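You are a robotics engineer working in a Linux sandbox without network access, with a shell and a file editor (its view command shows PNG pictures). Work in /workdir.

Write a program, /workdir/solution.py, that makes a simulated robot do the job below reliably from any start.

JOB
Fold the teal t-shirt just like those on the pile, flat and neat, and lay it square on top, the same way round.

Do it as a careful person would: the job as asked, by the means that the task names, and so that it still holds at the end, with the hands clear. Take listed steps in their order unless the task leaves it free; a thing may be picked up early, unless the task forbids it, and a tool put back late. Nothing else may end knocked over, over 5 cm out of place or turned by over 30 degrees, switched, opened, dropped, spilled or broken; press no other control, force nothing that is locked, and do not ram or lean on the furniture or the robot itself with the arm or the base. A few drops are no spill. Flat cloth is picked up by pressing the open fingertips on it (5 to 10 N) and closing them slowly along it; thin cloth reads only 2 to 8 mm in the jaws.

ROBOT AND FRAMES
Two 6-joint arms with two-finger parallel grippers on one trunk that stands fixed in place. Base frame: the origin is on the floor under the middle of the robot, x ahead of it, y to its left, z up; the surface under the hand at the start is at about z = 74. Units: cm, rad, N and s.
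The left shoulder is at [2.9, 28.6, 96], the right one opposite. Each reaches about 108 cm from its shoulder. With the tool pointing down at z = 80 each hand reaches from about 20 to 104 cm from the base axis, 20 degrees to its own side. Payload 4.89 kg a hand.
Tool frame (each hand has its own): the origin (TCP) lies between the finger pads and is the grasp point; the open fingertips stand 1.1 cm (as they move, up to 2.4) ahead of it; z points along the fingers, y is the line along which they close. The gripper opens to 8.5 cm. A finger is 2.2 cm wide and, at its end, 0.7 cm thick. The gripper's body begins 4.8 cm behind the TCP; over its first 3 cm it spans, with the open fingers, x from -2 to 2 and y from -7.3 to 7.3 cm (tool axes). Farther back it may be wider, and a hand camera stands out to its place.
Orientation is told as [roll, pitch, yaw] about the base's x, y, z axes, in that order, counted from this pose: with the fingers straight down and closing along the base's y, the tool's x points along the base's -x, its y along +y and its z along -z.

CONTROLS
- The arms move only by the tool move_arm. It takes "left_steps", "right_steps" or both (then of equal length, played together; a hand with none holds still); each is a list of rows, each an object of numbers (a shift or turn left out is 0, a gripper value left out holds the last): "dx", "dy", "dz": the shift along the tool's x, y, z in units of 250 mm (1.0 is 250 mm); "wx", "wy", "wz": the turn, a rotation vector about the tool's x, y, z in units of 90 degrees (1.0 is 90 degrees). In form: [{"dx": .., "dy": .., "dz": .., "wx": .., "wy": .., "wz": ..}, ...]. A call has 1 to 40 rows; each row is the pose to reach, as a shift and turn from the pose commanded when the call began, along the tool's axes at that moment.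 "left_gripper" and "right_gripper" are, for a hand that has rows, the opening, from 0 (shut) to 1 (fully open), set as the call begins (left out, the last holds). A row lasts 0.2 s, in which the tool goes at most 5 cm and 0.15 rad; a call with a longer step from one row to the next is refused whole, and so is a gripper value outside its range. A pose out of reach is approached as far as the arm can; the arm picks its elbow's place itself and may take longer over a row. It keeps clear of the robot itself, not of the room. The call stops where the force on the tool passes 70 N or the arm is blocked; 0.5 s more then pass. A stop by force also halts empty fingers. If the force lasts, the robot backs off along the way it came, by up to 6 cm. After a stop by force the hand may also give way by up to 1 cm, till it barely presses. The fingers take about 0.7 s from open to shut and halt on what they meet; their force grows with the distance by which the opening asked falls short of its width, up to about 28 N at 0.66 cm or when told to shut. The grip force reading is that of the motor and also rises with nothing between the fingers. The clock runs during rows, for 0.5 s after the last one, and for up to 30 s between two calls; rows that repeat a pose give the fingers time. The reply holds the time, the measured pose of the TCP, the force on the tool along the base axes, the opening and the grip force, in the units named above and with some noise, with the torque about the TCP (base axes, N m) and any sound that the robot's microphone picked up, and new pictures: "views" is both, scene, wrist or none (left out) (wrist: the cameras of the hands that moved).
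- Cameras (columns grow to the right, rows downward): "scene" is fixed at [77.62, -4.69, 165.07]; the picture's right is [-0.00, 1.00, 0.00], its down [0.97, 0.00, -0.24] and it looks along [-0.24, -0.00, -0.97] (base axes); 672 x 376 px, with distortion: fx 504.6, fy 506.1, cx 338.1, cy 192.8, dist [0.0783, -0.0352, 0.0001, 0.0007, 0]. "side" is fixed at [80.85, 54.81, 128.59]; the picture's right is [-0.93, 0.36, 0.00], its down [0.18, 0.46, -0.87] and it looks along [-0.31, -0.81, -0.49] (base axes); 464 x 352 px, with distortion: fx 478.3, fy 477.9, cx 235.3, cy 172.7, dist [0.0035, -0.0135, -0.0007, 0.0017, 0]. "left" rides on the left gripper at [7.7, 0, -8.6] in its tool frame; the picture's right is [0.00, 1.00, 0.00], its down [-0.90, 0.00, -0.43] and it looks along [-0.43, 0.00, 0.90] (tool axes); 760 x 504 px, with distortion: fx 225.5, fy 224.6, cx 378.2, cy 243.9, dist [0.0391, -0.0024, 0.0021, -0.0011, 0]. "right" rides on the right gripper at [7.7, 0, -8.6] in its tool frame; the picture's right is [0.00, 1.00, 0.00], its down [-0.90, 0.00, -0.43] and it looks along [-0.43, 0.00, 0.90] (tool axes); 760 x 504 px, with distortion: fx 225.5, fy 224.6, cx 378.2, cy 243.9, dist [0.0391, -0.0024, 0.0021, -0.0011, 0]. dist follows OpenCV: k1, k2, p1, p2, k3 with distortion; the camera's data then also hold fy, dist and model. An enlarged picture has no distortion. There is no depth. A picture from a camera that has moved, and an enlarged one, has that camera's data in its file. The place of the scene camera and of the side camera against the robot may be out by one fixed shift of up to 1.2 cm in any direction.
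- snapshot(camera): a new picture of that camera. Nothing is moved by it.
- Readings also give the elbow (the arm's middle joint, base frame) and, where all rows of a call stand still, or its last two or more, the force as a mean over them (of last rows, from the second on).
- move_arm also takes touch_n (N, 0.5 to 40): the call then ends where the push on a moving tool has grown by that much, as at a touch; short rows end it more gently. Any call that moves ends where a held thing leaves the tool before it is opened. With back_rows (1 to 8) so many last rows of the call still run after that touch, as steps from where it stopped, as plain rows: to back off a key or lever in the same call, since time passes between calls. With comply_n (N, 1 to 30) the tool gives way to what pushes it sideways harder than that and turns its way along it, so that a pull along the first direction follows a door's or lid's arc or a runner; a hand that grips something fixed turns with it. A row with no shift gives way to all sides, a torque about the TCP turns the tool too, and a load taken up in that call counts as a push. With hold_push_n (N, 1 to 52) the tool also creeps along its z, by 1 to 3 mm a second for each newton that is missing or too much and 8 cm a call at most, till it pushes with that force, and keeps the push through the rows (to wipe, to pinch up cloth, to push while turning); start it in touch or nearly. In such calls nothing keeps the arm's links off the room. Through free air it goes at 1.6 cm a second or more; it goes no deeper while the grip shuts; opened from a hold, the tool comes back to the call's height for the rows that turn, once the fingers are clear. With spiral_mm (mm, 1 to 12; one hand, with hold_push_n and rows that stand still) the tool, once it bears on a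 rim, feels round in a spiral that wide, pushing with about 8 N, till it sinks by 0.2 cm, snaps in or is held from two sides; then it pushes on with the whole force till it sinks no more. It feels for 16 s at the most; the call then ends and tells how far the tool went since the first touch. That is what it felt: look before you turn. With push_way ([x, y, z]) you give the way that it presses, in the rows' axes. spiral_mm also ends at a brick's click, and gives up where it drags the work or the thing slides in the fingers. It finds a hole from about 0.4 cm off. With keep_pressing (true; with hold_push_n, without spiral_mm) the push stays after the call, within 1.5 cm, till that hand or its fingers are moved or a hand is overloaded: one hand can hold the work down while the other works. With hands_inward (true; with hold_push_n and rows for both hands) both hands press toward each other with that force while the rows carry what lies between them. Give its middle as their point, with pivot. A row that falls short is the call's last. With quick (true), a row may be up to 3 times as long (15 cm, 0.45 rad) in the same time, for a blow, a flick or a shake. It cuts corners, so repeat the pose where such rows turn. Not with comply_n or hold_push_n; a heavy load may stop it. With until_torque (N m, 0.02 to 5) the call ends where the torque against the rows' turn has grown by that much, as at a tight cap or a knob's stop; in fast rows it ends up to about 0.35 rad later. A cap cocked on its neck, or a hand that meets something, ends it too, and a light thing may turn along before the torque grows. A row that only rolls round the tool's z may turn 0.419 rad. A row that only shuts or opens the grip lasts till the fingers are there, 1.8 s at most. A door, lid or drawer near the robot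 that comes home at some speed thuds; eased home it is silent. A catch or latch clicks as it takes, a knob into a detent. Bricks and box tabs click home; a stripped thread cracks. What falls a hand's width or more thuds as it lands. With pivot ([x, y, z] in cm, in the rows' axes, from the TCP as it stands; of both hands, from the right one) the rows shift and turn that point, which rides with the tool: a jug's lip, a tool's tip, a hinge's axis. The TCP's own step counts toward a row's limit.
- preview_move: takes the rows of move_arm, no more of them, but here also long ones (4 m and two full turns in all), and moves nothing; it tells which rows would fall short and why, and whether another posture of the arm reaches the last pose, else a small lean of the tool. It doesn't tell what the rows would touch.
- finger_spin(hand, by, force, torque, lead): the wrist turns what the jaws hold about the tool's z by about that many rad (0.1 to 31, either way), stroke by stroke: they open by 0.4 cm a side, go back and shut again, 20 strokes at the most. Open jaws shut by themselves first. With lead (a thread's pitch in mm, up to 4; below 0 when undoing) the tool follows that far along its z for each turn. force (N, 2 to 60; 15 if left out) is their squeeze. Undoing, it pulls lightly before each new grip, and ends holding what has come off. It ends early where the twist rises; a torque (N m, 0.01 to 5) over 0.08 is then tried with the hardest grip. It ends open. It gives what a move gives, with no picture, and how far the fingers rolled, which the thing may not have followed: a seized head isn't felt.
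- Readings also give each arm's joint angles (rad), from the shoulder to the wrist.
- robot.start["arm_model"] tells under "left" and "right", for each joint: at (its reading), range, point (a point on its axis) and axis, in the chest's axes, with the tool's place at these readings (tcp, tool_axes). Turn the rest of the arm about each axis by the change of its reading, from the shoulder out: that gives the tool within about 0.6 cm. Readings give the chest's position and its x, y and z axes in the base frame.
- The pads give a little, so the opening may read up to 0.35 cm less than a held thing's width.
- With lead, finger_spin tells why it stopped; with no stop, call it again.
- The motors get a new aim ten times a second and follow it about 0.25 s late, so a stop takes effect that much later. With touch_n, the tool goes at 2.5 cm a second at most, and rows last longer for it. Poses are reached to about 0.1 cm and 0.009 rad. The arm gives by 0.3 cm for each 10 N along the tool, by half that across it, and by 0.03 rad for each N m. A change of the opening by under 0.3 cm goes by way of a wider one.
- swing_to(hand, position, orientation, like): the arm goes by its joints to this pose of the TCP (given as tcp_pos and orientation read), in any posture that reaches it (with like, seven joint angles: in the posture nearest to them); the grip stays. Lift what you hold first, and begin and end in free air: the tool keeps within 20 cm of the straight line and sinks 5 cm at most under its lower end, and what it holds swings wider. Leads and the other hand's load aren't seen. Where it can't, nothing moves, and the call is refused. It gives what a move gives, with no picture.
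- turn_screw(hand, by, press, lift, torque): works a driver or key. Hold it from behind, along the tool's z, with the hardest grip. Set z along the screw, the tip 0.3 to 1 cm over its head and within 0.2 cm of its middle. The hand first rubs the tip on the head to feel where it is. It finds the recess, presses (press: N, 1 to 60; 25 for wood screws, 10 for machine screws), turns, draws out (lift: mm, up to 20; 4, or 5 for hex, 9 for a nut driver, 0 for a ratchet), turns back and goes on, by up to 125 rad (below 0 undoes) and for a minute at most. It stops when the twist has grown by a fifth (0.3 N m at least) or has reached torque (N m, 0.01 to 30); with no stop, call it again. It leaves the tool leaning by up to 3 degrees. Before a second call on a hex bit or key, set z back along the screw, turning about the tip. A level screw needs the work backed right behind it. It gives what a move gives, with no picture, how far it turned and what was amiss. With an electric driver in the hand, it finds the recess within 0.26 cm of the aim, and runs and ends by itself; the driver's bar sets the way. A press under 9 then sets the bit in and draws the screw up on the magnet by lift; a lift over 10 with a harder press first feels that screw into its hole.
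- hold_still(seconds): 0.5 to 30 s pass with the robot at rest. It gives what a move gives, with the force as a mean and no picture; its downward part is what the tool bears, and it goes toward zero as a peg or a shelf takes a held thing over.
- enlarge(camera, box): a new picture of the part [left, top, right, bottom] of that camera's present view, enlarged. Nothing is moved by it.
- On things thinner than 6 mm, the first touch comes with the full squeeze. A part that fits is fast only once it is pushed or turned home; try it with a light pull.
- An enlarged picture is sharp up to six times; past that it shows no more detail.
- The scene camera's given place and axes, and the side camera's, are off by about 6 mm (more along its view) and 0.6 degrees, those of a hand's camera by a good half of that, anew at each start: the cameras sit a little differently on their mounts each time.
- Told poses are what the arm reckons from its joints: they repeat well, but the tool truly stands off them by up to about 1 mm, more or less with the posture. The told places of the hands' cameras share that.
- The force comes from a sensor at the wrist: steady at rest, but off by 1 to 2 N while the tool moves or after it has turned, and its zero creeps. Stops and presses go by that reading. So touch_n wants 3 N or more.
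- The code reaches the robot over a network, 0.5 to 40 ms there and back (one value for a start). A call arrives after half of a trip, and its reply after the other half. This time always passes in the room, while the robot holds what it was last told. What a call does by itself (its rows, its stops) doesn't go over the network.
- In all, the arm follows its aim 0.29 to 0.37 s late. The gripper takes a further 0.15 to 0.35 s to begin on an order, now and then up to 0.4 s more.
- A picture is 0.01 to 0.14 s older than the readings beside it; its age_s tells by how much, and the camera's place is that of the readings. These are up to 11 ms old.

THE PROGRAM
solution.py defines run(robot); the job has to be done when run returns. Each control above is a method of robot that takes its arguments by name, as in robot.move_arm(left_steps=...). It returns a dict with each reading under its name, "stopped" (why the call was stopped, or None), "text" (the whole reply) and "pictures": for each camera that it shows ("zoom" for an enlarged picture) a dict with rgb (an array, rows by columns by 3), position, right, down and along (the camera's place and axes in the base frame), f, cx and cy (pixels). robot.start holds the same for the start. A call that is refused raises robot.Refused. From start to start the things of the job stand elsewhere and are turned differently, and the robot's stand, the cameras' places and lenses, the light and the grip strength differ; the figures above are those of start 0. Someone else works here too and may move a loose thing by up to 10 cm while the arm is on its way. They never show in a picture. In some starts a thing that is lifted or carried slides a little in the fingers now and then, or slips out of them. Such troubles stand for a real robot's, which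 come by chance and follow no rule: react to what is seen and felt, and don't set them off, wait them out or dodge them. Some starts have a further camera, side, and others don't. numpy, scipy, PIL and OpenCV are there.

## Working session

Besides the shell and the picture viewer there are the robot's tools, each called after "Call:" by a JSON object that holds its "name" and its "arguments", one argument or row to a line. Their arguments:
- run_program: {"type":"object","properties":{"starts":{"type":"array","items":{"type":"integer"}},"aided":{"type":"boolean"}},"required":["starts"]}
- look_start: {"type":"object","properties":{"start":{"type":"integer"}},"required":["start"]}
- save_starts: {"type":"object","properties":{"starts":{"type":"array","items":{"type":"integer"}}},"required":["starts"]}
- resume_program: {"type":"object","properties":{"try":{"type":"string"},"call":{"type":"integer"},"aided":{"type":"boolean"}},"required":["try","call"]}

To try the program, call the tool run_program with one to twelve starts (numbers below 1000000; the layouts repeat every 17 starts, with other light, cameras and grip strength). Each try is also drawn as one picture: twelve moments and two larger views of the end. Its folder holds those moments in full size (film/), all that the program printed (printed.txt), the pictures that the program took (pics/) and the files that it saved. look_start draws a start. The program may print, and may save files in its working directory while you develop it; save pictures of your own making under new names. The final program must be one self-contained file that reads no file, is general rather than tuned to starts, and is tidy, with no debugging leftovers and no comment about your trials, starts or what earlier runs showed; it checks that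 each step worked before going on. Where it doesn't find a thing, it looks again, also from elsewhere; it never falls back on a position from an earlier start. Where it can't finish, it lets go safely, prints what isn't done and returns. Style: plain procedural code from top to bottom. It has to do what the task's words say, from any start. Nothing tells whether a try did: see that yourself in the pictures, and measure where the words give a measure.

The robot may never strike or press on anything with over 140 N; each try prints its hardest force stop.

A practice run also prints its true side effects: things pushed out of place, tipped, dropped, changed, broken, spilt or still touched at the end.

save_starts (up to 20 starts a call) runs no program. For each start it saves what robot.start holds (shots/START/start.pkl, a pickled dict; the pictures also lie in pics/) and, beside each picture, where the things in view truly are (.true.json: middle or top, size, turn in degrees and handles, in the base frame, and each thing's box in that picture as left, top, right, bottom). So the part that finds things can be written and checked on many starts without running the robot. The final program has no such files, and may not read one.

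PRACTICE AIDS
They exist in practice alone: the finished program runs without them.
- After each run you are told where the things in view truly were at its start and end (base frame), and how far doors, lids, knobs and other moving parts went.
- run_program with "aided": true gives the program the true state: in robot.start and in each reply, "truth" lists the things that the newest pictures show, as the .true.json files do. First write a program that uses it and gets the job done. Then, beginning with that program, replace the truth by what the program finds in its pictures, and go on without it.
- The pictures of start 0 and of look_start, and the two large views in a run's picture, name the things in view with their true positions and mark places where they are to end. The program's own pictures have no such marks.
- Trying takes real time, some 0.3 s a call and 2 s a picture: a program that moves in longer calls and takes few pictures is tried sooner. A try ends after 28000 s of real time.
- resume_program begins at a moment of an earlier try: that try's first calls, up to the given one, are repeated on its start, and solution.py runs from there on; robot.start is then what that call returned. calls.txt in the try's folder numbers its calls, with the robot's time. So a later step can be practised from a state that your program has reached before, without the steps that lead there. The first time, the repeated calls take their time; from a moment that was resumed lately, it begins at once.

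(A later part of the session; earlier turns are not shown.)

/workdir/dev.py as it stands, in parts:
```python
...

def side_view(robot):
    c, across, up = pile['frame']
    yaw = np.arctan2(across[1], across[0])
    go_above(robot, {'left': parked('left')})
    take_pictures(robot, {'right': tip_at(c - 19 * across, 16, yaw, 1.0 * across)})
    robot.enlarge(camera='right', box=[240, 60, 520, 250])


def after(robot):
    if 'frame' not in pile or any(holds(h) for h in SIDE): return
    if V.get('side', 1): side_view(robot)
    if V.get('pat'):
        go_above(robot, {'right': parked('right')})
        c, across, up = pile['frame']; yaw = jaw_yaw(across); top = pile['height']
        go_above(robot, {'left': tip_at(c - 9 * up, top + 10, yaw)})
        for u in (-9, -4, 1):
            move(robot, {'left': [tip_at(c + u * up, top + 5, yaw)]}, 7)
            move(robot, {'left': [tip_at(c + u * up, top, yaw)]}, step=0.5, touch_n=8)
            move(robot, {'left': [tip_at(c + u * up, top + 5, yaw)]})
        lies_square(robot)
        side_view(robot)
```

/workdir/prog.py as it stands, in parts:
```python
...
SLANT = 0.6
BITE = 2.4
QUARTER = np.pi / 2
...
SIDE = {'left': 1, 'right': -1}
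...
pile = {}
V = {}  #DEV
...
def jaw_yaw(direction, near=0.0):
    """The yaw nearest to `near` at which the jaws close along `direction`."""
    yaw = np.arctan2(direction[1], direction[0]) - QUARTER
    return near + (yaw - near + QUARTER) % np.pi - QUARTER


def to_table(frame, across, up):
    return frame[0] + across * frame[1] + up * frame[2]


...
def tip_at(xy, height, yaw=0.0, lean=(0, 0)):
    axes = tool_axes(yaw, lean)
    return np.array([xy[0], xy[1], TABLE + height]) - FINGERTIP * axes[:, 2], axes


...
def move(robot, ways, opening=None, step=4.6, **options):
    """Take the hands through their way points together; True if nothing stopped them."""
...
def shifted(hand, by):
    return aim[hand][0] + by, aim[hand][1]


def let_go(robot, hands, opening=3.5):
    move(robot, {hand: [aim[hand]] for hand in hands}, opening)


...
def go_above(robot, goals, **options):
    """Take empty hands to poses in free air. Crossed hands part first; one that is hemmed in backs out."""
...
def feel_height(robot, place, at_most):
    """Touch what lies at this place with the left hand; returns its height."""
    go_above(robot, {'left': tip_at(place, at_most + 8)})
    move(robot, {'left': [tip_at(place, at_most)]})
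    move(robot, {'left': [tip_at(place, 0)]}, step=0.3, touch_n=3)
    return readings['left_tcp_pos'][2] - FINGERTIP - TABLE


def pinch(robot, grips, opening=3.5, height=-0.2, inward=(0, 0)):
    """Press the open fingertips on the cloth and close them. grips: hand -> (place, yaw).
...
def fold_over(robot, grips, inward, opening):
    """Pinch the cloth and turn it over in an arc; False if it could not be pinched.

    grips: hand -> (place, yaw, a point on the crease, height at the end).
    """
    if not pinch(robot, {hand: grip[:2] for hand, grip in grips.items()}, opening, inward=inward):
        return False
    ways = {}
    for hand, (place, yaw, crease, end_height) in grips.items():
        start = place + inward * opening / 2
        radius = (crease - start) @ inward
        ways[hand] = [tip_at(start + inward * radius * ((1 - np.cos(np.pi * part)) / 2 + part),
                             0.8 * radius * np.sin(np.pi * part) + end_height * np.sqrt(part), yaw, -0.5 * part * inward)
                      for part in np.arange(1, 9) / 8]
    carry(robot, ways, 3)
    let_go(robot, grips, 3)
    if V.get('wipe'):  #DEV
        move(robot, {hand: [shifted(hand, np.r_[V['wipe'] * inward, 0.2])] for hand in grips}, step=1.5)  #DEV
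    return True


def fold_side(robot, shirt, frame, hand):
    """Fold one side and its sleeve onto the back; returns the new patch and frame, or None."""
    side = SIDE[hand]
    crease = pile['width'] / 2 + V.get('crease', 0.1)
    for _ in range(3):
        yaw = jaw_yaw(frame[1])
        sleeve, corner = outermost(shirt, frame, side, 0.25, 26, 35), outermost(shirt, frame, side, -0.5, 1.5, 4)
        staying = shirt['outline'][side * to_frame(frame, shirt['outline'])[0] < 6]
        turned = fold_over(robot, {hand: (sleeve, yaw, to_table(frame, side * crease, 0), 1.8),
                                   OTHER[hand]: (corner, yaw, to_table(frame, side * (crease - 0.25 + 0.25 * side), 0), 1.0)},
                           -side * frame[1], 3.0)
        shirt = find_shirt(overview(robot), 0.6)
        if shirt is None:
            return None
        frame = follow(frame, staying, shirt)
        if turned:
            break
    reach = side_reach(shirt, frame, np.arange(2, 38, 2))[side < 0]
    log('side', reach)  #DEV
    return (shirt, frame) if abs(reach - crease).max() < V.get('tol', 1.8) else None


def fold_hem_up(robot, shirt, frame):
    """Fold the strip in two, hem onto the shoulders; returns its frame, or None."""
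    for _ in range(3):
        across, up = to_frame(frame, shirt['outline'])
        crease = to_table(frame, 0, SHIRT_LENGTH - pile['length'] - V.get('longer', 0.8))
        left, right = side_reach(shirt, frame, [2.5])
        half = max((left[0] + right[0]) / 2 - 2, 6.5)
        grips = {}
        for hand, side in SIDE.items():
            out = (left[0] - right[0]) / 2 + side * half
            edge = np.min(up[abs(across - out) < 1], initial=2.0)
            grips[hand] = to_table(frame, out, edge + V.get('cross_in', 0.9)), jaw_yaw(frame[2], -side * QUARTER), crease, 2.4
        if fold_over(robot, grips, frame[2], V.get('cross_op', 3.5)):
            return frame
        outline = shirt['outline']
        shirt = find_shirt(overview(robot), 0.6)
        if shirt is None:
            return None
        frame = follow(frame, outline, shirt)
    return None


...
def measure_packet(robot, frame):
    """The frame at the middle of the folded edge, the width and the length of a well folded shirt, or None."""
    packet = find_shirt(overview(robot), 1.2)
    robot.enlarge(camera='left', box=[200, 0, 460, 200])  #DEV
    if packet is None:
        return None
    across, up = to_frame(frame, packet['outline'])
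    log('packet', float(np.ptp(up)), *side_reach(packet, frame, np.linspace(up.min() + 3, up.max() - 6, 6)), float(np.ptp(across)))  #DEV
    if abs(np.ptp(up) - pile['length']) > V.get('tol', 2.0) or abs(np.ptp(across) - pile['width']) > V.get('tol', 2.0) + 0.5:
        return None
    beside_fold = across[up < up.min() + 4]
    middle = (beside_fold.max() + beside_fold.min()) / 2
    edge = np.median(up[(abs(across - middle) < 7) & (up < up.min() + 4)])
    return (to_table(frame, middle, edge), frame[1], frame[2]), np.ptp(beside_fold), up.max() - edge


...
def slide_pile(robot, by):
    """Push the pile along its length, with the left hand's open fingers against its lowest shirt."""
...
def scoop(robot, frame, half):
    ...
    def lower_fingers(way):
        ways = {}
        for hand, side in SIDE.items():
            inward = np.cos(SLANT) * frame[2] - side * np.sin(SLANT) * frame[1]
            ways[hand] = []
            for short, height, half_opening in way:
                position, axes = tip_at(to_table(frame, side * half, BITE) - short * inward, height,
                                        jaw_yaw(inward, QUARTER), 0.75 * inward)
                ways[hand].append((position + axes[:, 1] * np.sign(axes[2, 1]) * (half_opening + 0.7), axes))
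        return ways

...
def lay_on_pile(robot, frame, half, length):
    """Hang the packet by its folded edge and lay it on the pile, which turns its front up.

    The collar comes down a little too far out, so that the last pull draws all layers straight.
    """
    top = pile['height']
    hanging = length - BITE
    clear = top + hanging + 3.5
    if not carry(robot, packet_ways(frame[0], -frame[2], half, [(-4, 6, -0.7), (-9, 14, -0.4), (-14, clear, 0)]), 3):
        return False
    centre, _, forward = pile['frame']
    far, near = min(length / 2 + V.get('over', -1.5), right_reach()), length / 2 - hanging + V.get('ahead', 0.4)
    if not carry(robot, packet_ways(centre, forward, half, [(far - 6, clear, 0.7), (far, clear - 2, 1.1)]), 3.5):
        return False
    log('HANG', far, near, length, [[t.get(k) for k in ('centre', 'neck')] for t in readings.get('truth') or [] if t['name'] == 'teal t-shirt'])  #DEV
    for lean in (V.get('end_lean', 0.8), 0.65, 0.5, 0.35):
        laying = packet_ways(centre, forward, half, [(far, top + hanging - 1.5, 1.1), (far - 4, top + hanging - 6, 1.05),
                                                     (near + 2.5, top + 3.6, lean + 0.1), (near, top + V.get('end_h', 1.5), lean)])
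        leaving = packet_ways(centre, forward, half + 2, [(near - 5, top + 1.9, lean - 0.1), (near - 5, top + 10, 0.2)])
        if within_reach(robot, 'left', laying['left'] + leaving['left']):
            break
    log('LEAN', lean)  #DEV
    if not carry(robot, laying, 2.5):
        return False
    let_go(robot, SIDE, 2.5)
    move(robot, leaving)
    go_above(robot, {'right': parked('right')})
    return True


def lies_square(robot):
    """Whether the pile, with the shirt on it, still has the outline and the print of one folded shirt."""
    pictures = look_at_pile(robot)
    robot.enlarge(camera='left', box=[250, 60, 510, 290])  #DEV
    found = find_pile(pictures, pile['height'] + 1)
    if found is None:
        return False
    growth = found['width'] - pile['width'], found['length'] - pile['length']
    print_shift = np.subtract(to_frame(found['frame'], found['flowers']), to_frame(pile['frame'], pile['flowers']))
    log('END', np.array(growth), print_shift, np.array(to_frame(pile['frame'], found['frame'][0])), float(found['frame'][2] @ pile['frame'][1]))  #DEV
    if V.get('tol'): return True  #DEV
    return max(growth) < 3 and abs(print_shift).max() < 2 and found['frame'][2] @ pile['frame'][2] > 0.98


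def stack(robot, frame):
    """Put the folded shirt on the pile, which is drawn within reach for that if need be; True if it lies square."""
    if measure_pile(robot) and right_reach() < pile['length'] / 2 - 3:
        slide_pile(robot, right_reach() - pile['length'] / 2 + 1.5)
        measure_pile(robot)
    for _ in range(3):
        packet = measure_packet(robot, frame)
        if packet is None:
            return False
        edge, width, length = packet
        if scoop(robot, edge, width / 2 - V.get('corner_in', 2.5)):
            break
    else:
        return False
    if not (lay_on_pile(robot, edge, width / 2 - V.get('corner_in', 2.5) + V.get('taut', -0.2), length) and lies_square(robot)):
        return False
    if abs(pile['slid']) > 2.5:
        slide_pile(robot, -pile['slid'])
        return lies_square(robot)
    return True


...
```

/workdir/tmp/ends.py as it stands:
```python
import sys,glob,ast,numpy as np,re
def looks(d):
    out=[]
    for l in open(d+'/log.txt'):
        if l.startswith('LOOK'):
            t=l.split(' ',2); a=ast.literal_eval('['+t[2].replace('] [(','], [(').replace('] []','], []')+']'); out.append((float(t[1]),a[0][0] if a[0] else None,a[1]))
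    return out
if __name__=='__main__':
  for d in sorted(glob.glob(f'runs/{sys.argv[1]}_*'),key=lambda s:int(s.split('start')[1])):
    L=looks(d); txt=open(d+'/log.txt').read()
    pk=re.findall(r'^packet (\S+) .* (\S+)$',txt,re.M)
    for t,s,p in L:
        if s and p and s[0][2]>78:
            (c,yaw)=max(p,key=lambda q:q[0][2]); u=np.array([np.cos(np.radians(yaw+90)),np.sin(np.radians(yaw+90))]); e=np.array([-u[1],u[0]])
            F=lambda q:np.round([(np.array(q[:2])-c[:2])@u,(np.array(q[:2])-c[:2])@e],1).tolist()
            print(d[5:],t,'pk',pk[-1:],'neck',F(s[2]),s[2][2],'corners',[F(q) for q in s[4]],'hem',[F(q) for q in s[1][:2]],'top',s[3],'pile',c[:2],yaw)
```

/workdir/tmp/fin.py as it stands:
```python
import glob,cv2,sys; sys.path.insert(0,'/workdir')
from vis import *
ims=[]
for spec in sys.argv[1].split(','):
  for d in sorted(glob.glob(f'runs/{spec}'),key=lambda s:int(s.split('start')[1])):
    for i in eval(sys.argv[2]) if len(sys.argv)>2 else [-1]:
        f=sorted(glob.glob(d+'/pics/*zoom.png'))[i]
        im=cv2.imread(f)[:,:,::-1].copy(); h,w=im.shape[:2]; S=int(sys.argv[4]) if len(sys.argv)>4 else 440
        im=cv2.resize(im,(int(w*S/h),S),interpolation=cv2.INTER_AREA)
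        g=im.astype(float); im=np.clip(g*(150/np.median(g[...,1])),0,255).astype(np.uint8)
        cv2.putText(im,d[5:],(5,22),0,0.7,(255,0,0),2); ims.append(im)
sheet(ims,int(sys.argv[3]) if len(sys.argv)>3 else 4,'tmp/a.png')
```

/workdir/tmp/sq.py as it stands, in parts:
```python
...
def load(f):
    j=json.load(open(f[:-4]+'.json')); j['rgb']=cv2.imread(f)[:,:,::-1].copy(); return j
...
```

```bash
cd /workdir; for s in 53 64 51 57 61; do echo "== $s"; grep -A6 "^HANG" runs/025_start$s/log.txt | grep "^t=" | cut -c1-200; done; python3 tmp/fin.py '025_*' '[4]' 4 400; cp tmp/a.png tmp/b.png; python3 tmp/fin.py '025_*' '[-3,-1]' 4 330
```

```text
== 53
t=181.8  ('l', [50.29, 45.54, 81.02], [-0.5, 0.0, 2.3], 0.67, 42.4) ('r', [53.76, 30.29, 80.78], [1.9, 2.4, 11.1], 0.72, 42.7)
t=184.4  ('l', [50.31, 45.55, 80.93], [-2.0, 2.1, -0.3], 2.47, 0.1) ('r', [53.79, 30.32, 80.81], [-0.8, 1.4, 8.4], 2.47, 0.1)
t=187.1  ('l', [46.04, 46.73, 89.92], [-3.4, 1.1, -1.3], 2.47, 0.1) ('r', [50.29, 27.61, 89.51], [0.4, 0.4, 4.5], 2.47, 0.0)
t=190.8  ('r', [45.05, -35.8, 104.45], [0.3, 0.1, 0.6], 3.48, 0.1)
== 64
t=175.3  ('l', [53.69, 44.55, 80.7], [4.1, -7.5, 7.5], 0.76, 30.7) ('r', [49.84, 28.8, 80.53], [6.7, -0.7, 7.1], 0.76, 25.0)
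t=177.6  ('l', [53.78, 44.47, 80.82], [3.1, -0.2, 2.7], 2.52, 0.0) ('r', [49.98, 28.92, 80.7], [2.1, -4.6, 2.8], 2.56, 0.2)
t=179.6  ('l', [50.24, 47.55, 90.1], [3.2, -0.9, -0.4], 2.56, 0.2) ('r', [45.21, 27.82, 89.78], [1.5, -3.3, 0.4], 2.56, 0.1)
t=183.2  ('r', [45.07, -35.99, 104.42], [-0.5, 0.2, 0.1], 3.57, 0.1)
== 51
t=168.4  ('l', [64.51, 43.06, 81.0], [1.8, -4.4, 7.8], 0.8, 32.3) ('r', [64.9, 27.47, 80.79], [4.4, 6.9, 3.7], 0.63, 32.9)
t=170.1  ('l', [64.51, 43.07, 81.02], [-1.4, 0.6, 3.1], 2.48, 0.1) ('r', [64.94, 27.52, 80.79], [3.5, 3.2, 3.3], 2.55, 0.1)
t=171.9  ('l', [60.39, 44.96, 89.97], [-0.3, 1.2, 2.9], 2.48, 0.0) ('r', [61.01, 25.26, 89.69], [2.9, 2.0, 0.9], 2.55, 0.0)
t=175.5  ('r', [44.97, -36.06, 104.45], [-0.1, 0.3, 0.3], 3.57, 0.1)
== 57
t=173.6  ('l', [52.1, 41.96, 80.95], [3.8, -9.7, 4.3], 0.76, 17.3) ('r', [54.68, 25.56, 81.1], [5.0, 11.1, -0.3], 0.81, 22.8)
t=175.9  ('l', [52.08, 41.87, 81.0], [2.5, -3.0, 2.7], 2.52, 0.0) ('r', [54.7, 25.67, 81.17], [3.9, 4.0, -3.5], 2.49, 0.1)
t=177.7  ('l', [47.82, 43.43, 90.01], [1.4, -3.5, 1.2], 2.55, 0.0) ('r', [51.13, 22.74, 89.94], [4.3, 5.5, -4.4], 2.49, 0.1)
t=181.2  ('r', [45.08, -36.01, 104.36], [-0.1, 0.1, 0.1], 3.47, 0.0)
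== 61
t=175.8  ('l', [50.39, 40.26, 81.65], [2.4, -2.3, 6.3], 0.8, 23.5) ('r', [58.06, 25.98, 81.68], [0.5, 2.8, 4.8], 0.8, 23.2)
```

View /workdir/tmp/b.png

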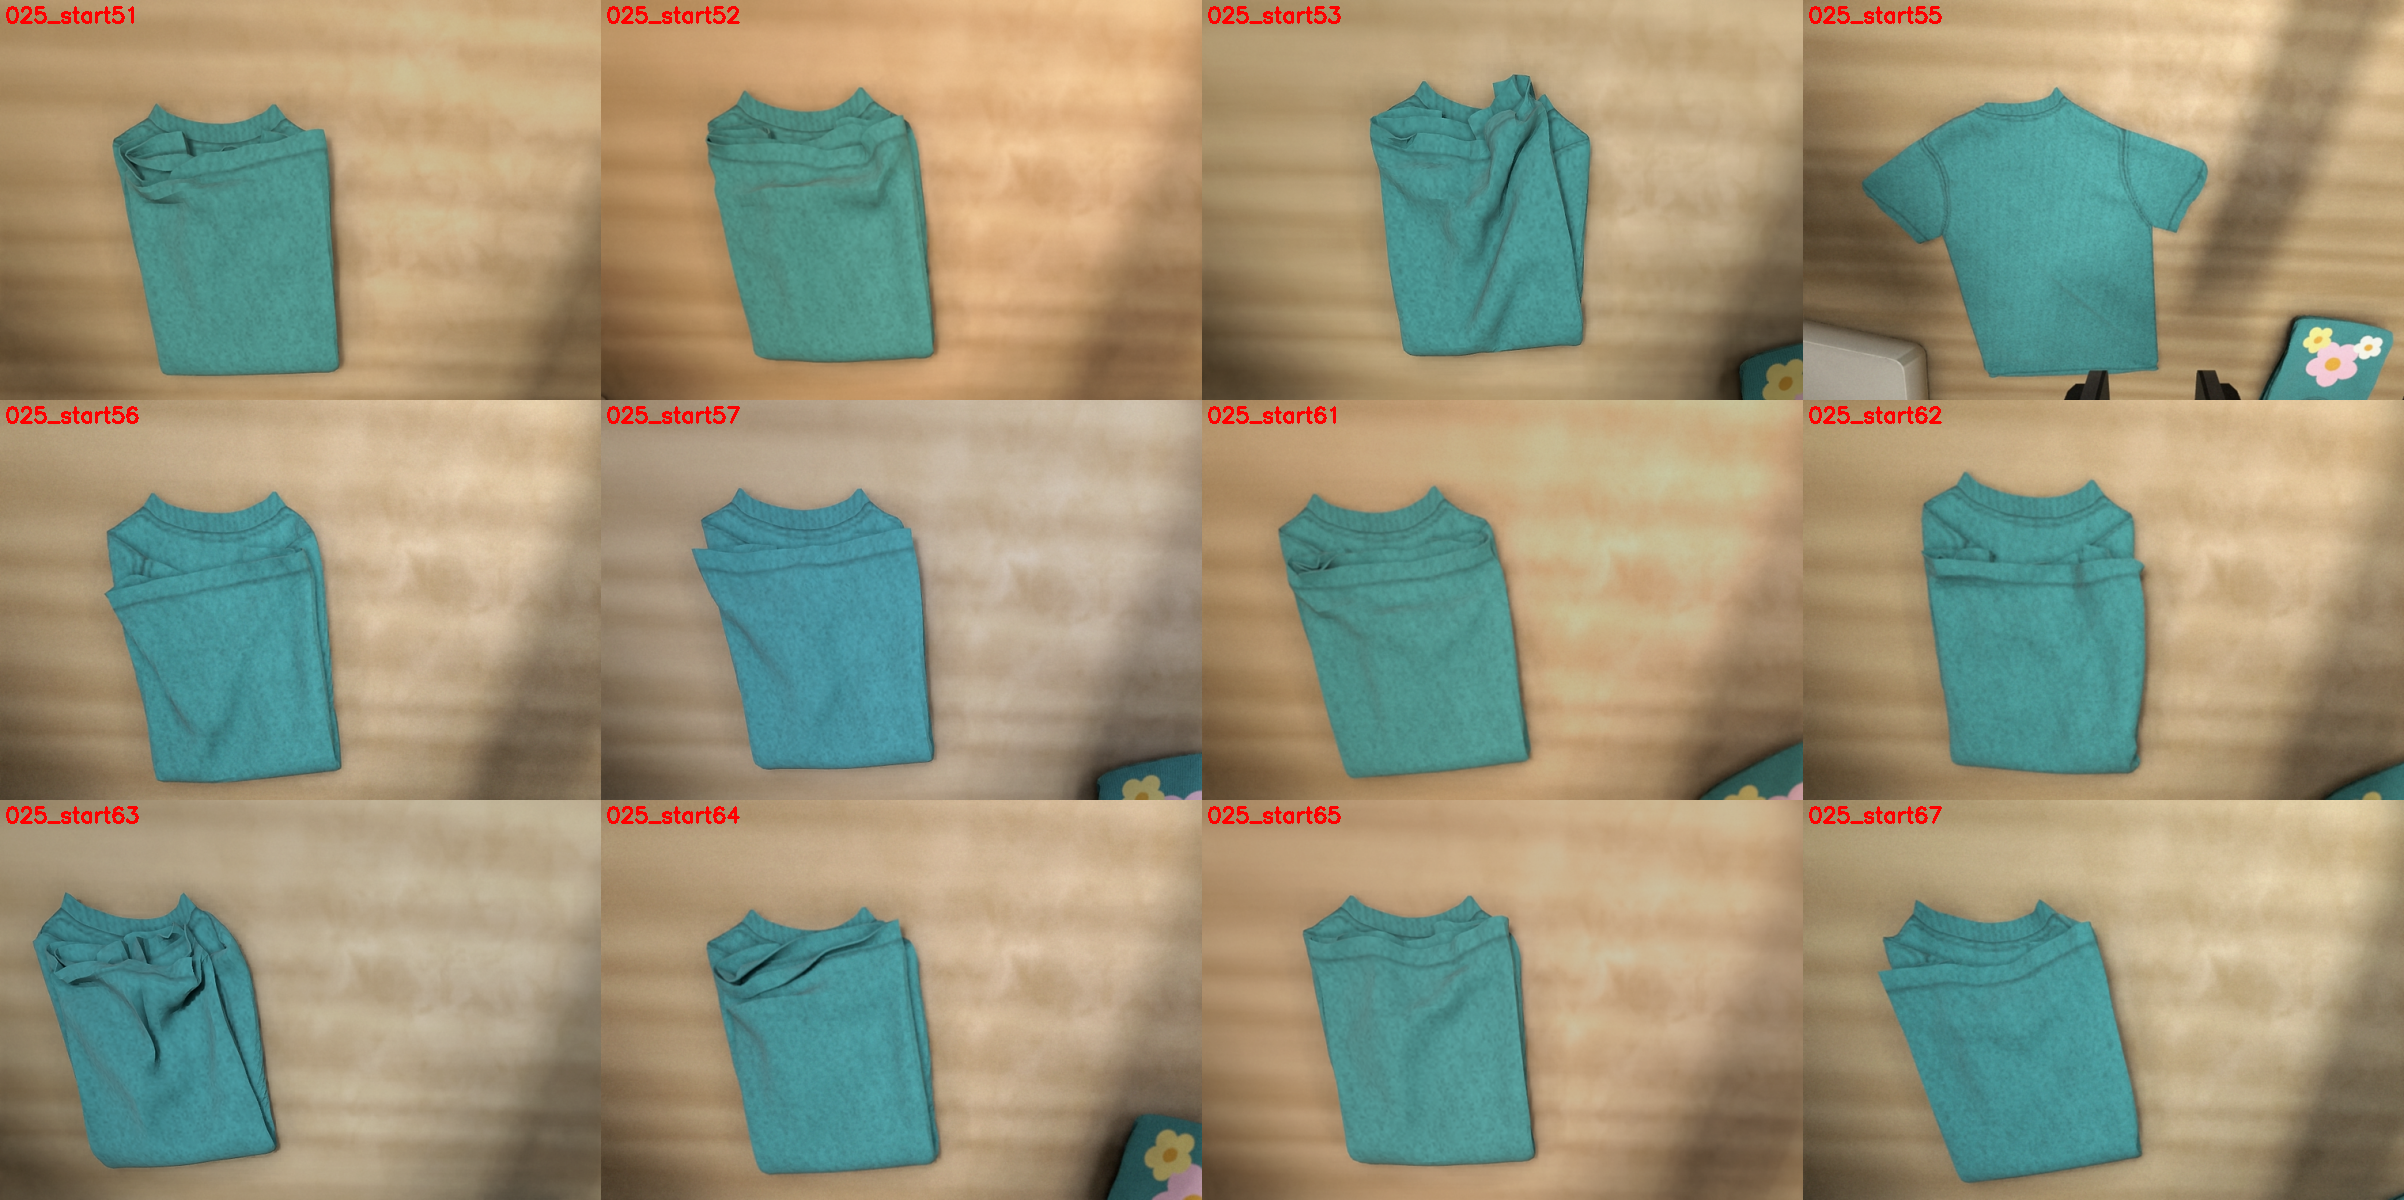

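View /workdir/tmp/a.png

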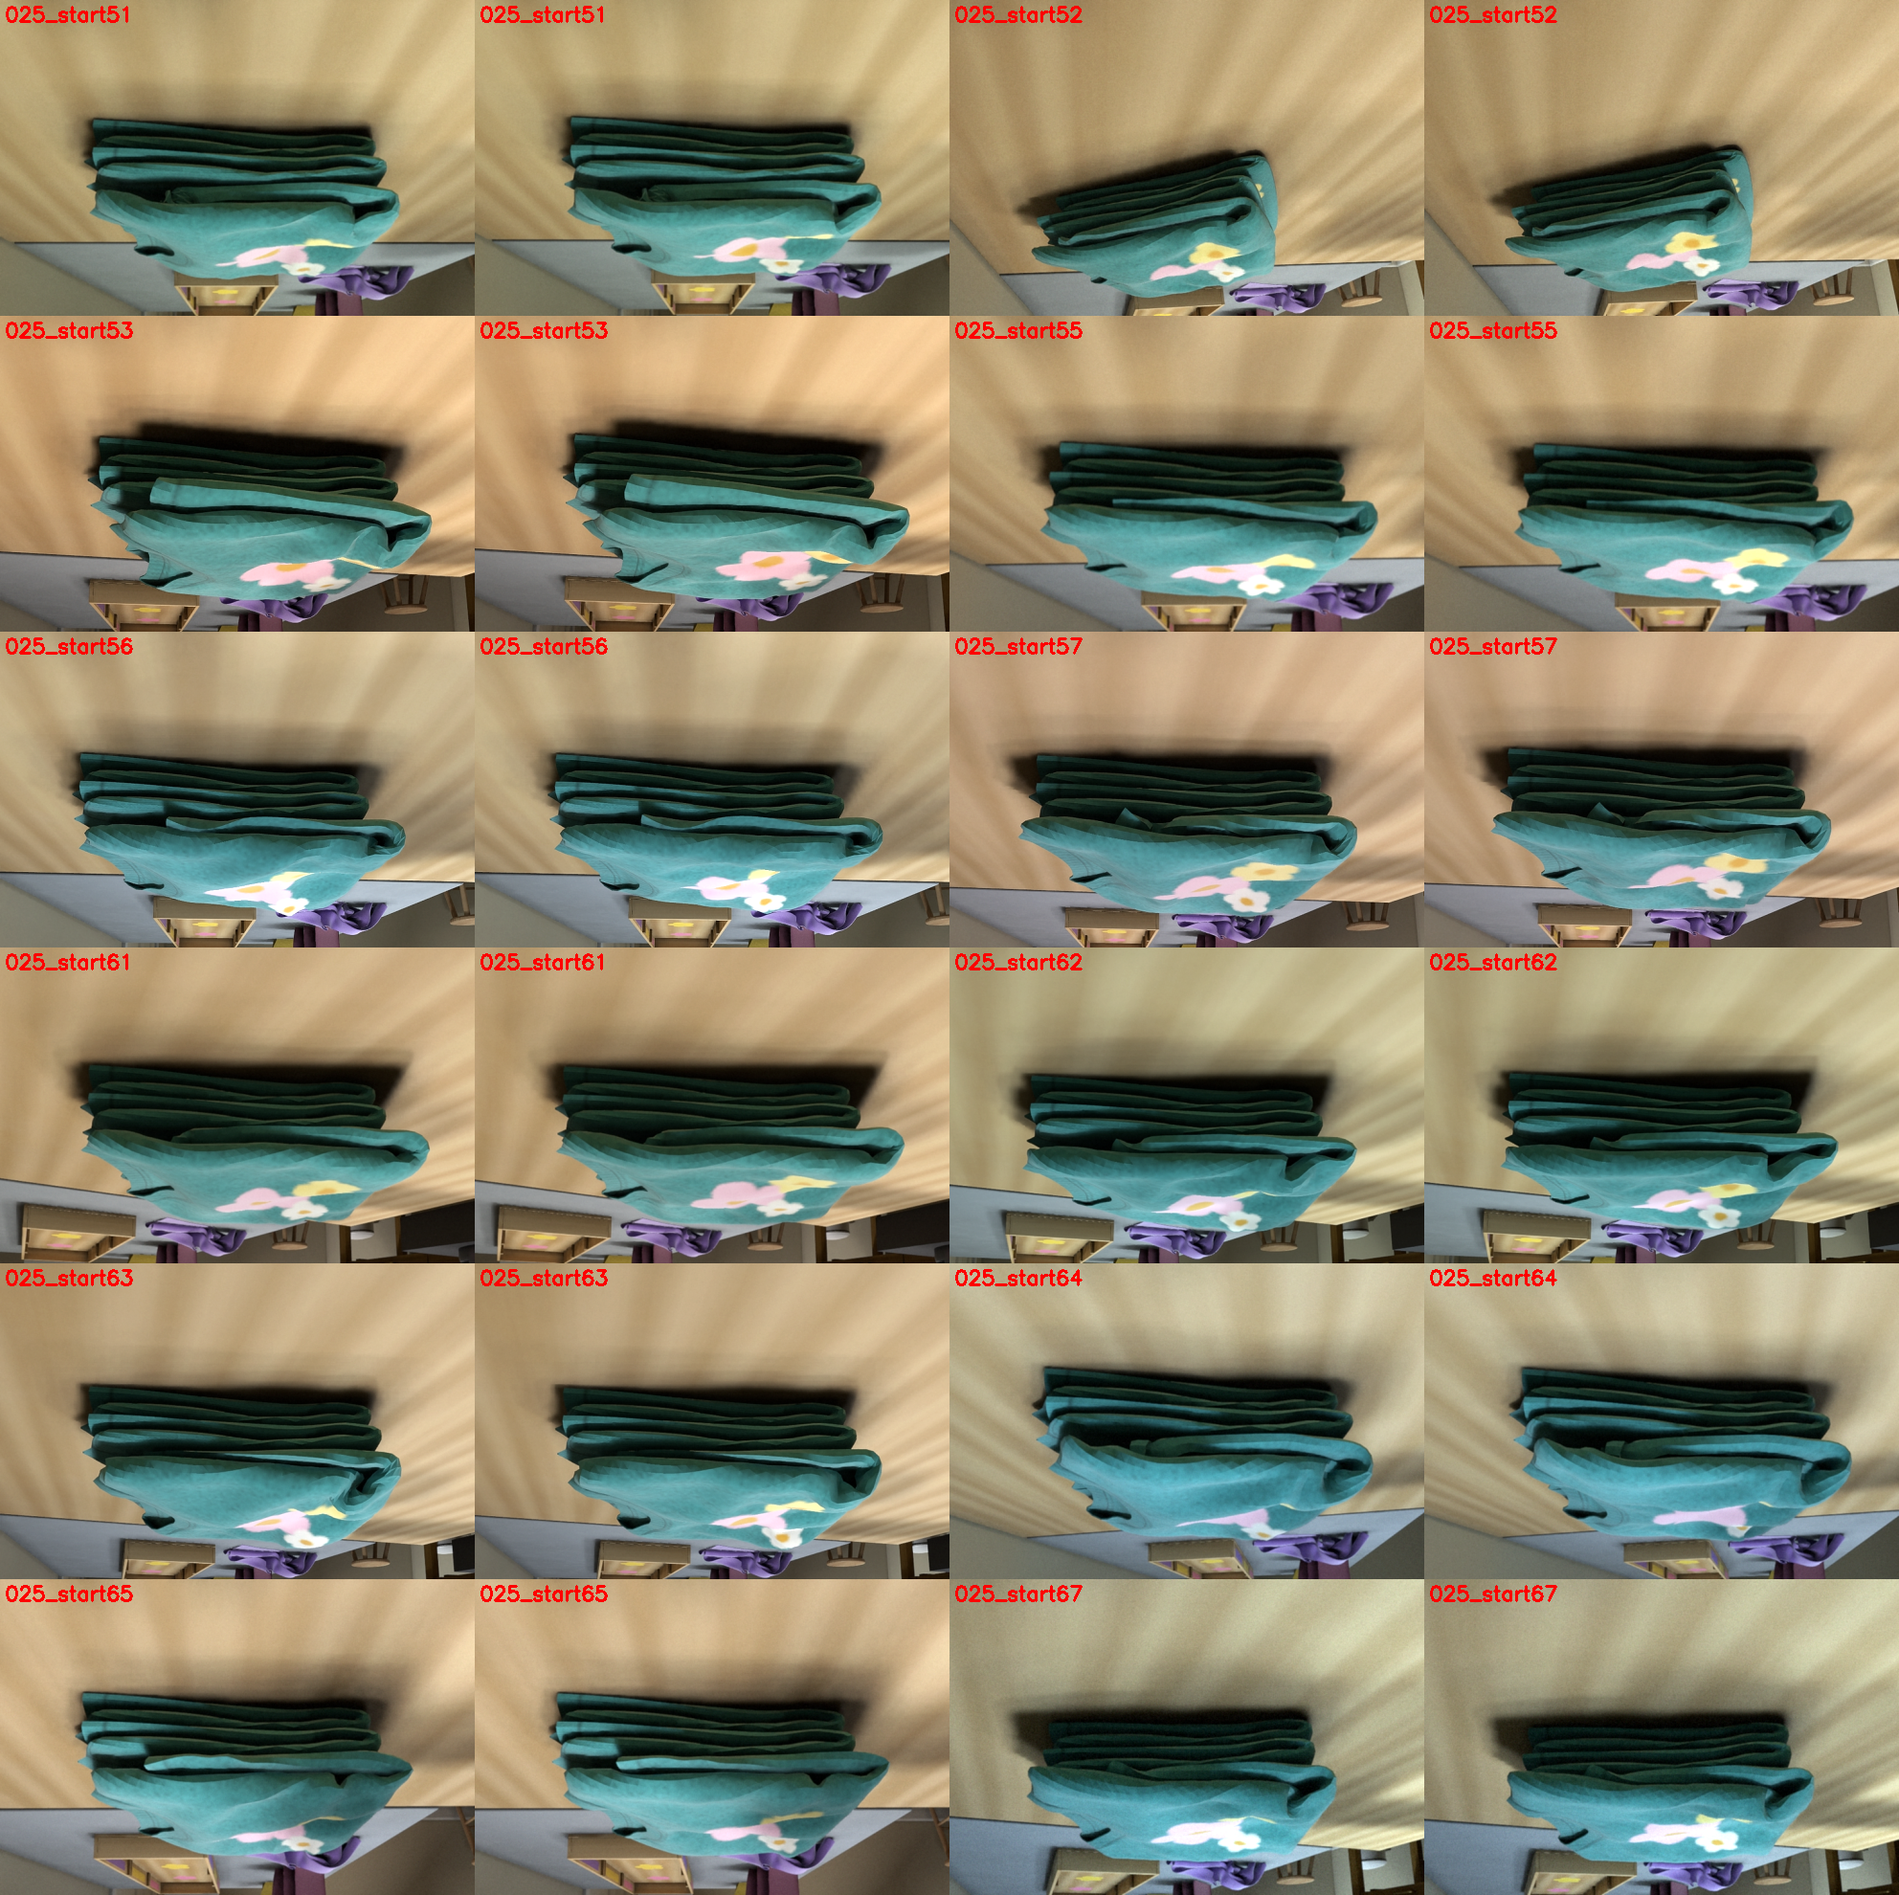

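```bash
cd /workdir; for s in 52 55 67; do echo "== $s"; python3 - <<E
import sys; sys.path.insert(0,'tmp')
from ends import looks
last=None
for t,s,p in looks('runs/025_start$s'):
    if len(p)==2 and p!=last: print(t,p); last=p
E
grep "^PILE" runs/025_start$s/log.txt; done; awk '/^END/{c++} c==1' runs/025_start55/log.txt | cut -c1-160 | head -12; grep -c . runs/025_start55/log.txt; grep -n "PINCH\|^flat\|^hem\|tail\|^end" runs/025_start55/log.txt | cut -c1-150; python3 -c "
import json;print(json.load(open('shots/0/pics/000_scene.true.json')) if __import__('os').path.exists('shots/0/pics/000_scene.true.json') else __import__('os').listdir('shots/0/pics'))"
```

```text
== 52
10.8 [([80.0, 44.5, 77.1], -68.0), ([80.8, 45.3, 75.0], -71.0)]
153.4 [([68.9, 39.9, 77.1], -67.0), ([69.6, 40.5, 75.0], -69.0)]
191.9 [([68.8, 39.8, 77.1], -67.0), ([69.5, 40.4, 75.0], -69.0)]
203.5 [([78.1, 44.5, 77.1], -61.0), ([76.8, 44.4, 75.0], -62.0)]
PILE [79.61, 44.64] -68.19 18.13 21.88 4.01 [-0.13, -4.74]
PILE [79.56, 44.71] -68.49 18.16 21.94 4.01 [-0.21, -4.63]
PILE [68.38, 39.97] -66.74 18.16 21.86 4.01 [-0.07, -4.63]
== 55
10.3 [([76.2, 45.7, 77.1], -98.0), ([77.2, 45.3, 75.0], -100.0)]
185.1 [([70.5, 46.0, 77.1], -95.0), ([71.4, 45.8, 75.0], -98.0)]
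229.2 [([70.5, 45.9, 77.1], -95.0), ([71.4, 45.7, 75.0], -98.0)]
240.0 [([73.6, 46.1, 77.1], -93.0), ([73.9, 46.0, 75.0], -96.0)]
PILE [75.66, 45.93] -97.37 18.38 22.1 4.02 [-0.16, -4.64]
PILE [75.65, 45.88] -97.19 18.33 22.09 4.02 [-0.08, -4.66]
PILE [69.86, 46.09] -94.43 18.32 22.07 4.02 [-0.06, -4.58]
== 67
10.5 [([71.9, 44.5, 77.1], -67.0), ([72.6, 45.2, 75.0], -69.0)]
162.0 [([66.3, 41.7, 77.1], -65.0), ([66.9, 42.2, 75.0], -67.0)]
211.1 [([69.5, 43.5, 77.1], -63.0), ([69.9, 43.7, 75.0], -66.0)]
PILE [71.3, 44.72] -66.58 18.54 22.23 4.07 [-0.24, -4.77]
PILE [71.4, 44.65] -66.58 18.54 22.31 4.07 [-0.09, -4.7]
PILE [65.55, 41.72] -64.53 18.51 22.31 4.07 [-0.13, -4.64]
END [2.15, 1.2] [0.08, 1.73] [0.07, -1.49] 0.02
t=231.4  ('l', [54.28, 47.33, 86.99], [0.3, 1.2, 0.8], 3.47, 0.1)
t=232.9  ('l', [54.26, 47.28, 82.93], [0.3, 1.0, 0.2], 8.51, 0.0)
t=236.2  ('l', [59.81, 46.94, 75.91], [0.3, 0.9, 0.5], 8.51, 0.1)
t=237.5  ('l', [59.78, 46.91, 86.91], [-0.1, 1.2, 0.1], 8.51, 0.2)
t=240.0  ('l', [77.31, 45.82, 110.49], [-1.0, 0.1, 0.3], 3.47, 0.0)
LOOK 240.0 [[[71.0, 46.5, 79.2], [[79.0, 52.2, 78.7], [78.1, 41.4, 79.3], [76.5, 48.8, 78.7], [76.0, 43.1, 79.8]], [83.2, 46.0, 78.3], 81.4, [[61.2, 37.7, 79.4]
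178
14:hem 8.13 [80.06, 8.92] [-0.82, -0.58] 270.47
17:end [9.16, -6.44] [-0.78, 0.63]
18:PINCH ('left', [83.0, 0.6], -0.68)
24:tail 41.25
25:PINCH ('right', [40.4, -15.7], -0.03)
34:hem 0.87 [61.75, 3.87] [-1.0, -0.0] 998.06
38:hem 0.57 [61.36, 4.0] [-1.0, -0.01] 998.06
40:flat 30.5 -0.0 -0.0 [16.05, 16.09, 15.88, 15.93, 15.97] [15.72, 15.93, 15.89, 15.84, 15.8] [20.76, 25.21] 998.06 0.0
41:PINCH ('left', [60.0, 17.8], -1.56) ('right', [60.5, -9.9], 1.58)
50:hem 0.42 [70.62, 0.16] [-1.0, -0.01] 1344.19
52:flat 41.42 -0.02 -0.02 [16.12, 15.92, 15.74, 15.79, 15.59] [15.88, 15.83, 16.02, 15.96, 15.93] [18.99, 18.54] 1344.19 0.0
53:PINCH ('left', [38.0, 20.2], 0.03) ('right', [39.0, -19.8], 0.03)
61:hem 0.39 [70.0, 0.16] [-1.0, -0.05] 1382.78
63:flat 41.61 -0.02 -0.02 [15.77, 15.67, 15.45, 15.4, 15.36] [15.96, 16.06, 16.13, 16.2, 16.26] [17.54, 19.4] 1382.78 0.0
64:PINCH ('left', [68.0, 14.0], -1.5) ('right', [70.0, -13.9], 1.64)
72:hem 0.66 [73.8, 0.26] [-1.0, -0.05] 1424.78
74:flat 42.59 -0.02 -0.02 [16.1, 15.83, 15.78, 15.71, 15.64] [15.91, 16.0, 16.07, 16.14, 16.14] [16.33, 19.1] 1424.78 0.0
76:PINCH ('left', [39.8, 21.2], 0.06) ('right', [42.8, -25.0], 0.06)
84:hem 0.68 [72.12, 0.19] [-1.0, -0.04] 1361.06
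86:flat 40.46 0.01 0.01 [15.71, 15.61, 15.76, 15.84, 15.81] [16.11, 16.15, 16.07, 16.17, 16.01] [19.76, 19.31] 1361.06 0.0
87:PINCH ('left', [70.7, 13.9], -1.54) ('right', [71.6, -14.1], 1.6)
95:hem 0.57 [76.75, 0.12] [-1.0, -0.05] 1429.5
97:flat 42.55 0.0 0.0 [15.84, 15.79, 15.74, 15.78, 15.84] [16.02, 16.04, 16.12, 16.1, 15.98] [16.69, 18.61] 1429.5 0.0
99:PINCH ('left', [43.0, 21.5], 0.05) ('right', [74.5, 14.8], 0.05)
108:PINCH ('right', [45.2, -25.2], 0.05) ('left', [75.5, -14.8], 0.05)
117:PINCH ('left', [76.6, 6.9], -1.52) ('right', [76.8, -7.1], 1.62)
{'time_s': 0.0, 'things': [{'name': 'teal t-shirt', 'centre': [74.3, -4.2, 76.2], 'corners': [[66.2, 1.7, 75.0], [73.6, -15.6, 76.0], [84.8, -11.3, 75.5], [82.5, 3.5, 74.2]], 'top_z': 81.0, 'own_corners': [[79.4, -3.5, 74.5], [77.6, -4.4, 74.2], [70.5, 1.5, 74.1], [82.7, -12.0, 74.1]], 'lies_open': 0.23, 'neck': [69.5, -8.6, 74.2], 'box': [270, 233, 399, 361]}, {'name': 'shirt basket', 'centre': [75.5, -49.2, 77.0], 'size': [27.0, 27.0, 6.0], 'yaw': -93.0, 'tilt': 0, 'foot_top_z': [74.0, 80.0], 'box': [-13, 215, 166, 391]}, {'name': 'folded teal t-shirt', 'centre': [74.4, 35.5, 77.1], 'size': [18.9, 22.9, 2.1], 'yaw': -89.0, 'tilt': 0, 'foot_top_z': [76.1, 78.2], 'box': [515, 229, 641, 367]}, {'name': 'folded teal t-shirt', 'centre': [75.4, 35.9, 75.0], 'size': [18.9, 22.9, 2.1], 'yaw': -91.0, 'tilt': 0, 'foot_top_z': [73.8, 76.2], 'box': [520, 294, 635, 369]}]}
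```

```bash
cd /workdir; python3 tmp/fin.py '025_start55,025_start51,025_start61,025_start65' '[-2,-1]' 4 560
```

```text
(no output)
```

View /workdir/tmp/a.png

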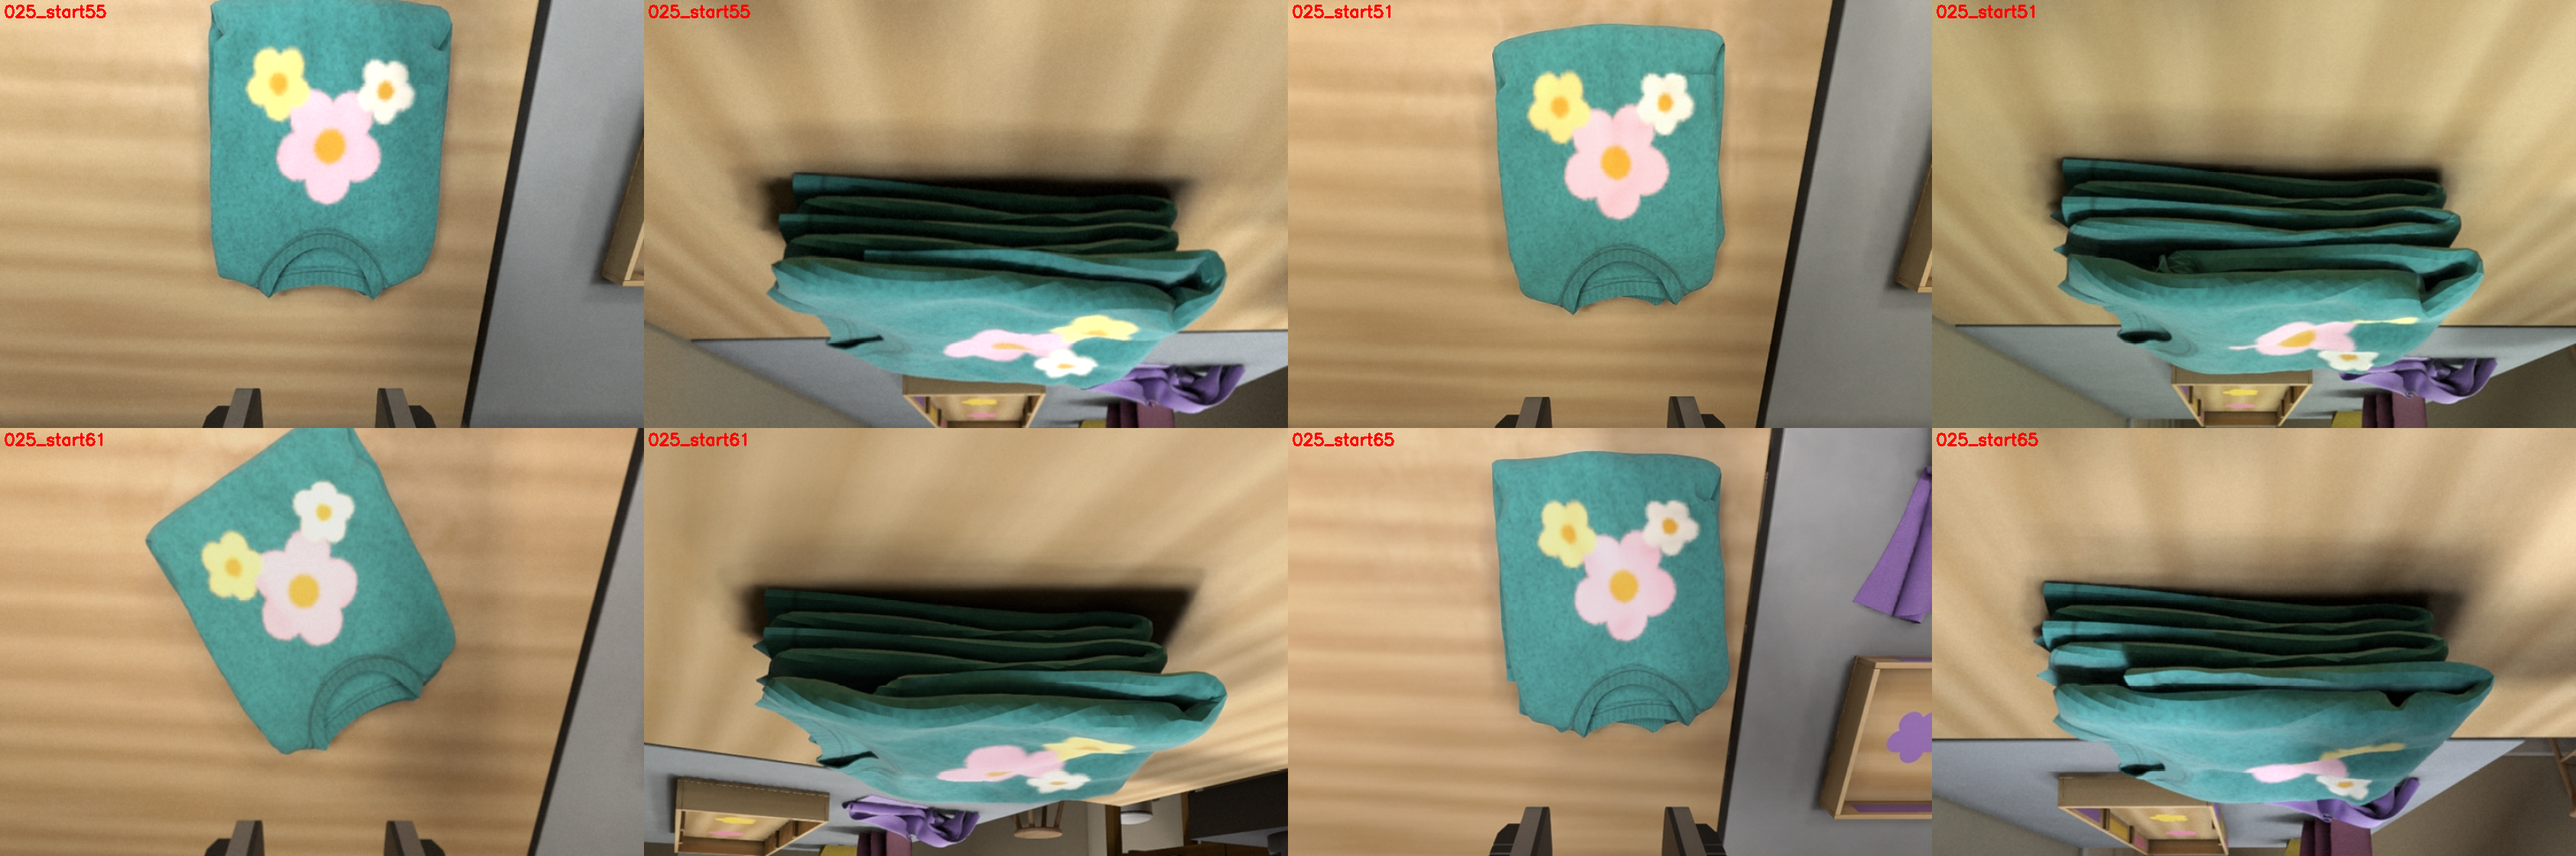

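```bash
cd /workdir; cp prog.py old/prog_025.py; python3 - <<'E'
s=open('prog.py').read()
def rep(a,b):
    global s
    assert s.count(a)==1,(a,s.count(a))
    s=s.replace(a,b)
rep("""    if V.get('wipe'):  #DEV
        move(robot, {hand: [shifted(hand, np.r_[V['wipe'] * inward, 0.2])] for hand in grips}, step=1.5)  #DEV
""","")
rep("BITE = 2.4","BITE = 2.5")
rep("to_table(frame, side * half, BITE) - short","to_table(frame, side * half, BITE - V.get('bias', 0.3) * side) - short")
rep("""    middle = (beside_fold.max() + beside_fold.min()) / 2
""","""    seen = (beside_fold.max() + beside_fold.min()) / 2
    middle = seen if abs(seen) > 1 else 0.0
""")
rep("V.get('longer', 0.8)","V.get('longer', 1.1)")
rep("V.get('ahead', 0.4)","V.get('ahead', 0.9)")
rep("V.get('end_h', 1.5)","V.get('end_h', 1.9)")
rep("(near - 5, top + 1.9, lean - 0.1)","(near - 5, top + 2.2, lean - 0.1)")
rep("slide_pile(robot, -pile['slid'])","slide_pile(robot, 1.5 - pile['slid'])")
rep("""        staying = shirt['outline']""","""        sleeve, corner = sleeve + side * V.get('side_out', 0) * frame[1], corner + side * V.get('side_out', 0) * frame[1]  #DEV
        staying = shirt['outline']""")
rep("""             touch_n=3)
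    let_go(robot, SIDE)
""","""             touch_n=3)
    let_go(robot, SIDE)
    if V.get('sweep'):  #DEV
        move(robot, {hand: [shifted(hand, [0, 0, -0.8]), shifted(hand, np.r_[side * 4.5 * frame[1], -0.8])] for hand, side in SIDE.items()}, step=1.5)  #DEV
""")
rep("""def lies_square(robot):""",'''def pat_flat(robot):
    """Press the top of the pile down with the left hand's fingertips, row by row."""
    frame, top = pile['frame'], pile['height']
    yaw = jaw_yaw(frame[1])
    spots = [(to_table(frame, across, up), height) for up, height in ((-8.5, 1.1), (-3, 1.5), (2, 1.6)) for across in (-4.5, 4.5)]
    go_above(robot, {'left': tip_at(spots[0][0], top + 12, yaw)})
    move(robot, {'left': [tip_at(place, top + level, yaw) for place, height in spots for level in (5, height, height, 5)]},
         4.5, step=2)


def lies_square(robot):''')
open('prog.py','w').write(s)
d=open('dev.py').read()
i=d.index("        c, across, up = pile['frame']; yaw = jaw_yaw"); j=d.index("        lies_square(robot)")
d=d[:i]+"        pat_flat(robot)\n"+d[j:]
d=d.replace("    if V.get('side', 1): side_view(robot)\n    if V.get('pat'):","    if V.get('pat'):").replace("        side_view(robot)","    if V.get('side', 1): side_view(robot)")
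open('dev.py','w').write(d)
E
tail -9 dev.py
cat > tmp/variants.json <<'E'
{"all":{"tol":6,"attempts":1,"pat":1,"limit":200},
"2":{"end_lean":0.35},"9":{"end_lean":0.35,"sweep":1},
"5":{"side_out":0.6,"cross_in":0.2},"13":{"side_out":0.6,"cross_in":0.2,"sweep":1},
"6":{"side_out":0.6,"cross_in":0.2,"corner_in":2.0,"taut":0.2},"14":{"side_out":0.6,"cross_in":0.2,"corner_in":2.0,"taut":0.2,"sweep":1,"end_lean":0.35},
"12":{"sweep":1,"corner_in":3.2},"15":{"sweep":1,"end_lean":1.1}}
E
cat prog.py dev.py > solution.py; python3 fake2.py 0,14,9 2>&1 | tail -8
```

```text
def after(robot):
    if 'frame' not in pile or any(holds(h) for h in SIDE): return
    if V.get('pat'):
        go_above(robot, {'right': parked('right')})
        pat_flat(robot)
        lies_square(robot)
    if V.get('side', 1): side_view(robot)
Done: the shirt lies folded on the pile.
0 79 calls
Done: the shirt lies folded on the pile.
14 80 calls
Done: the shirt lies folded on the pile.
9 80 calls
```

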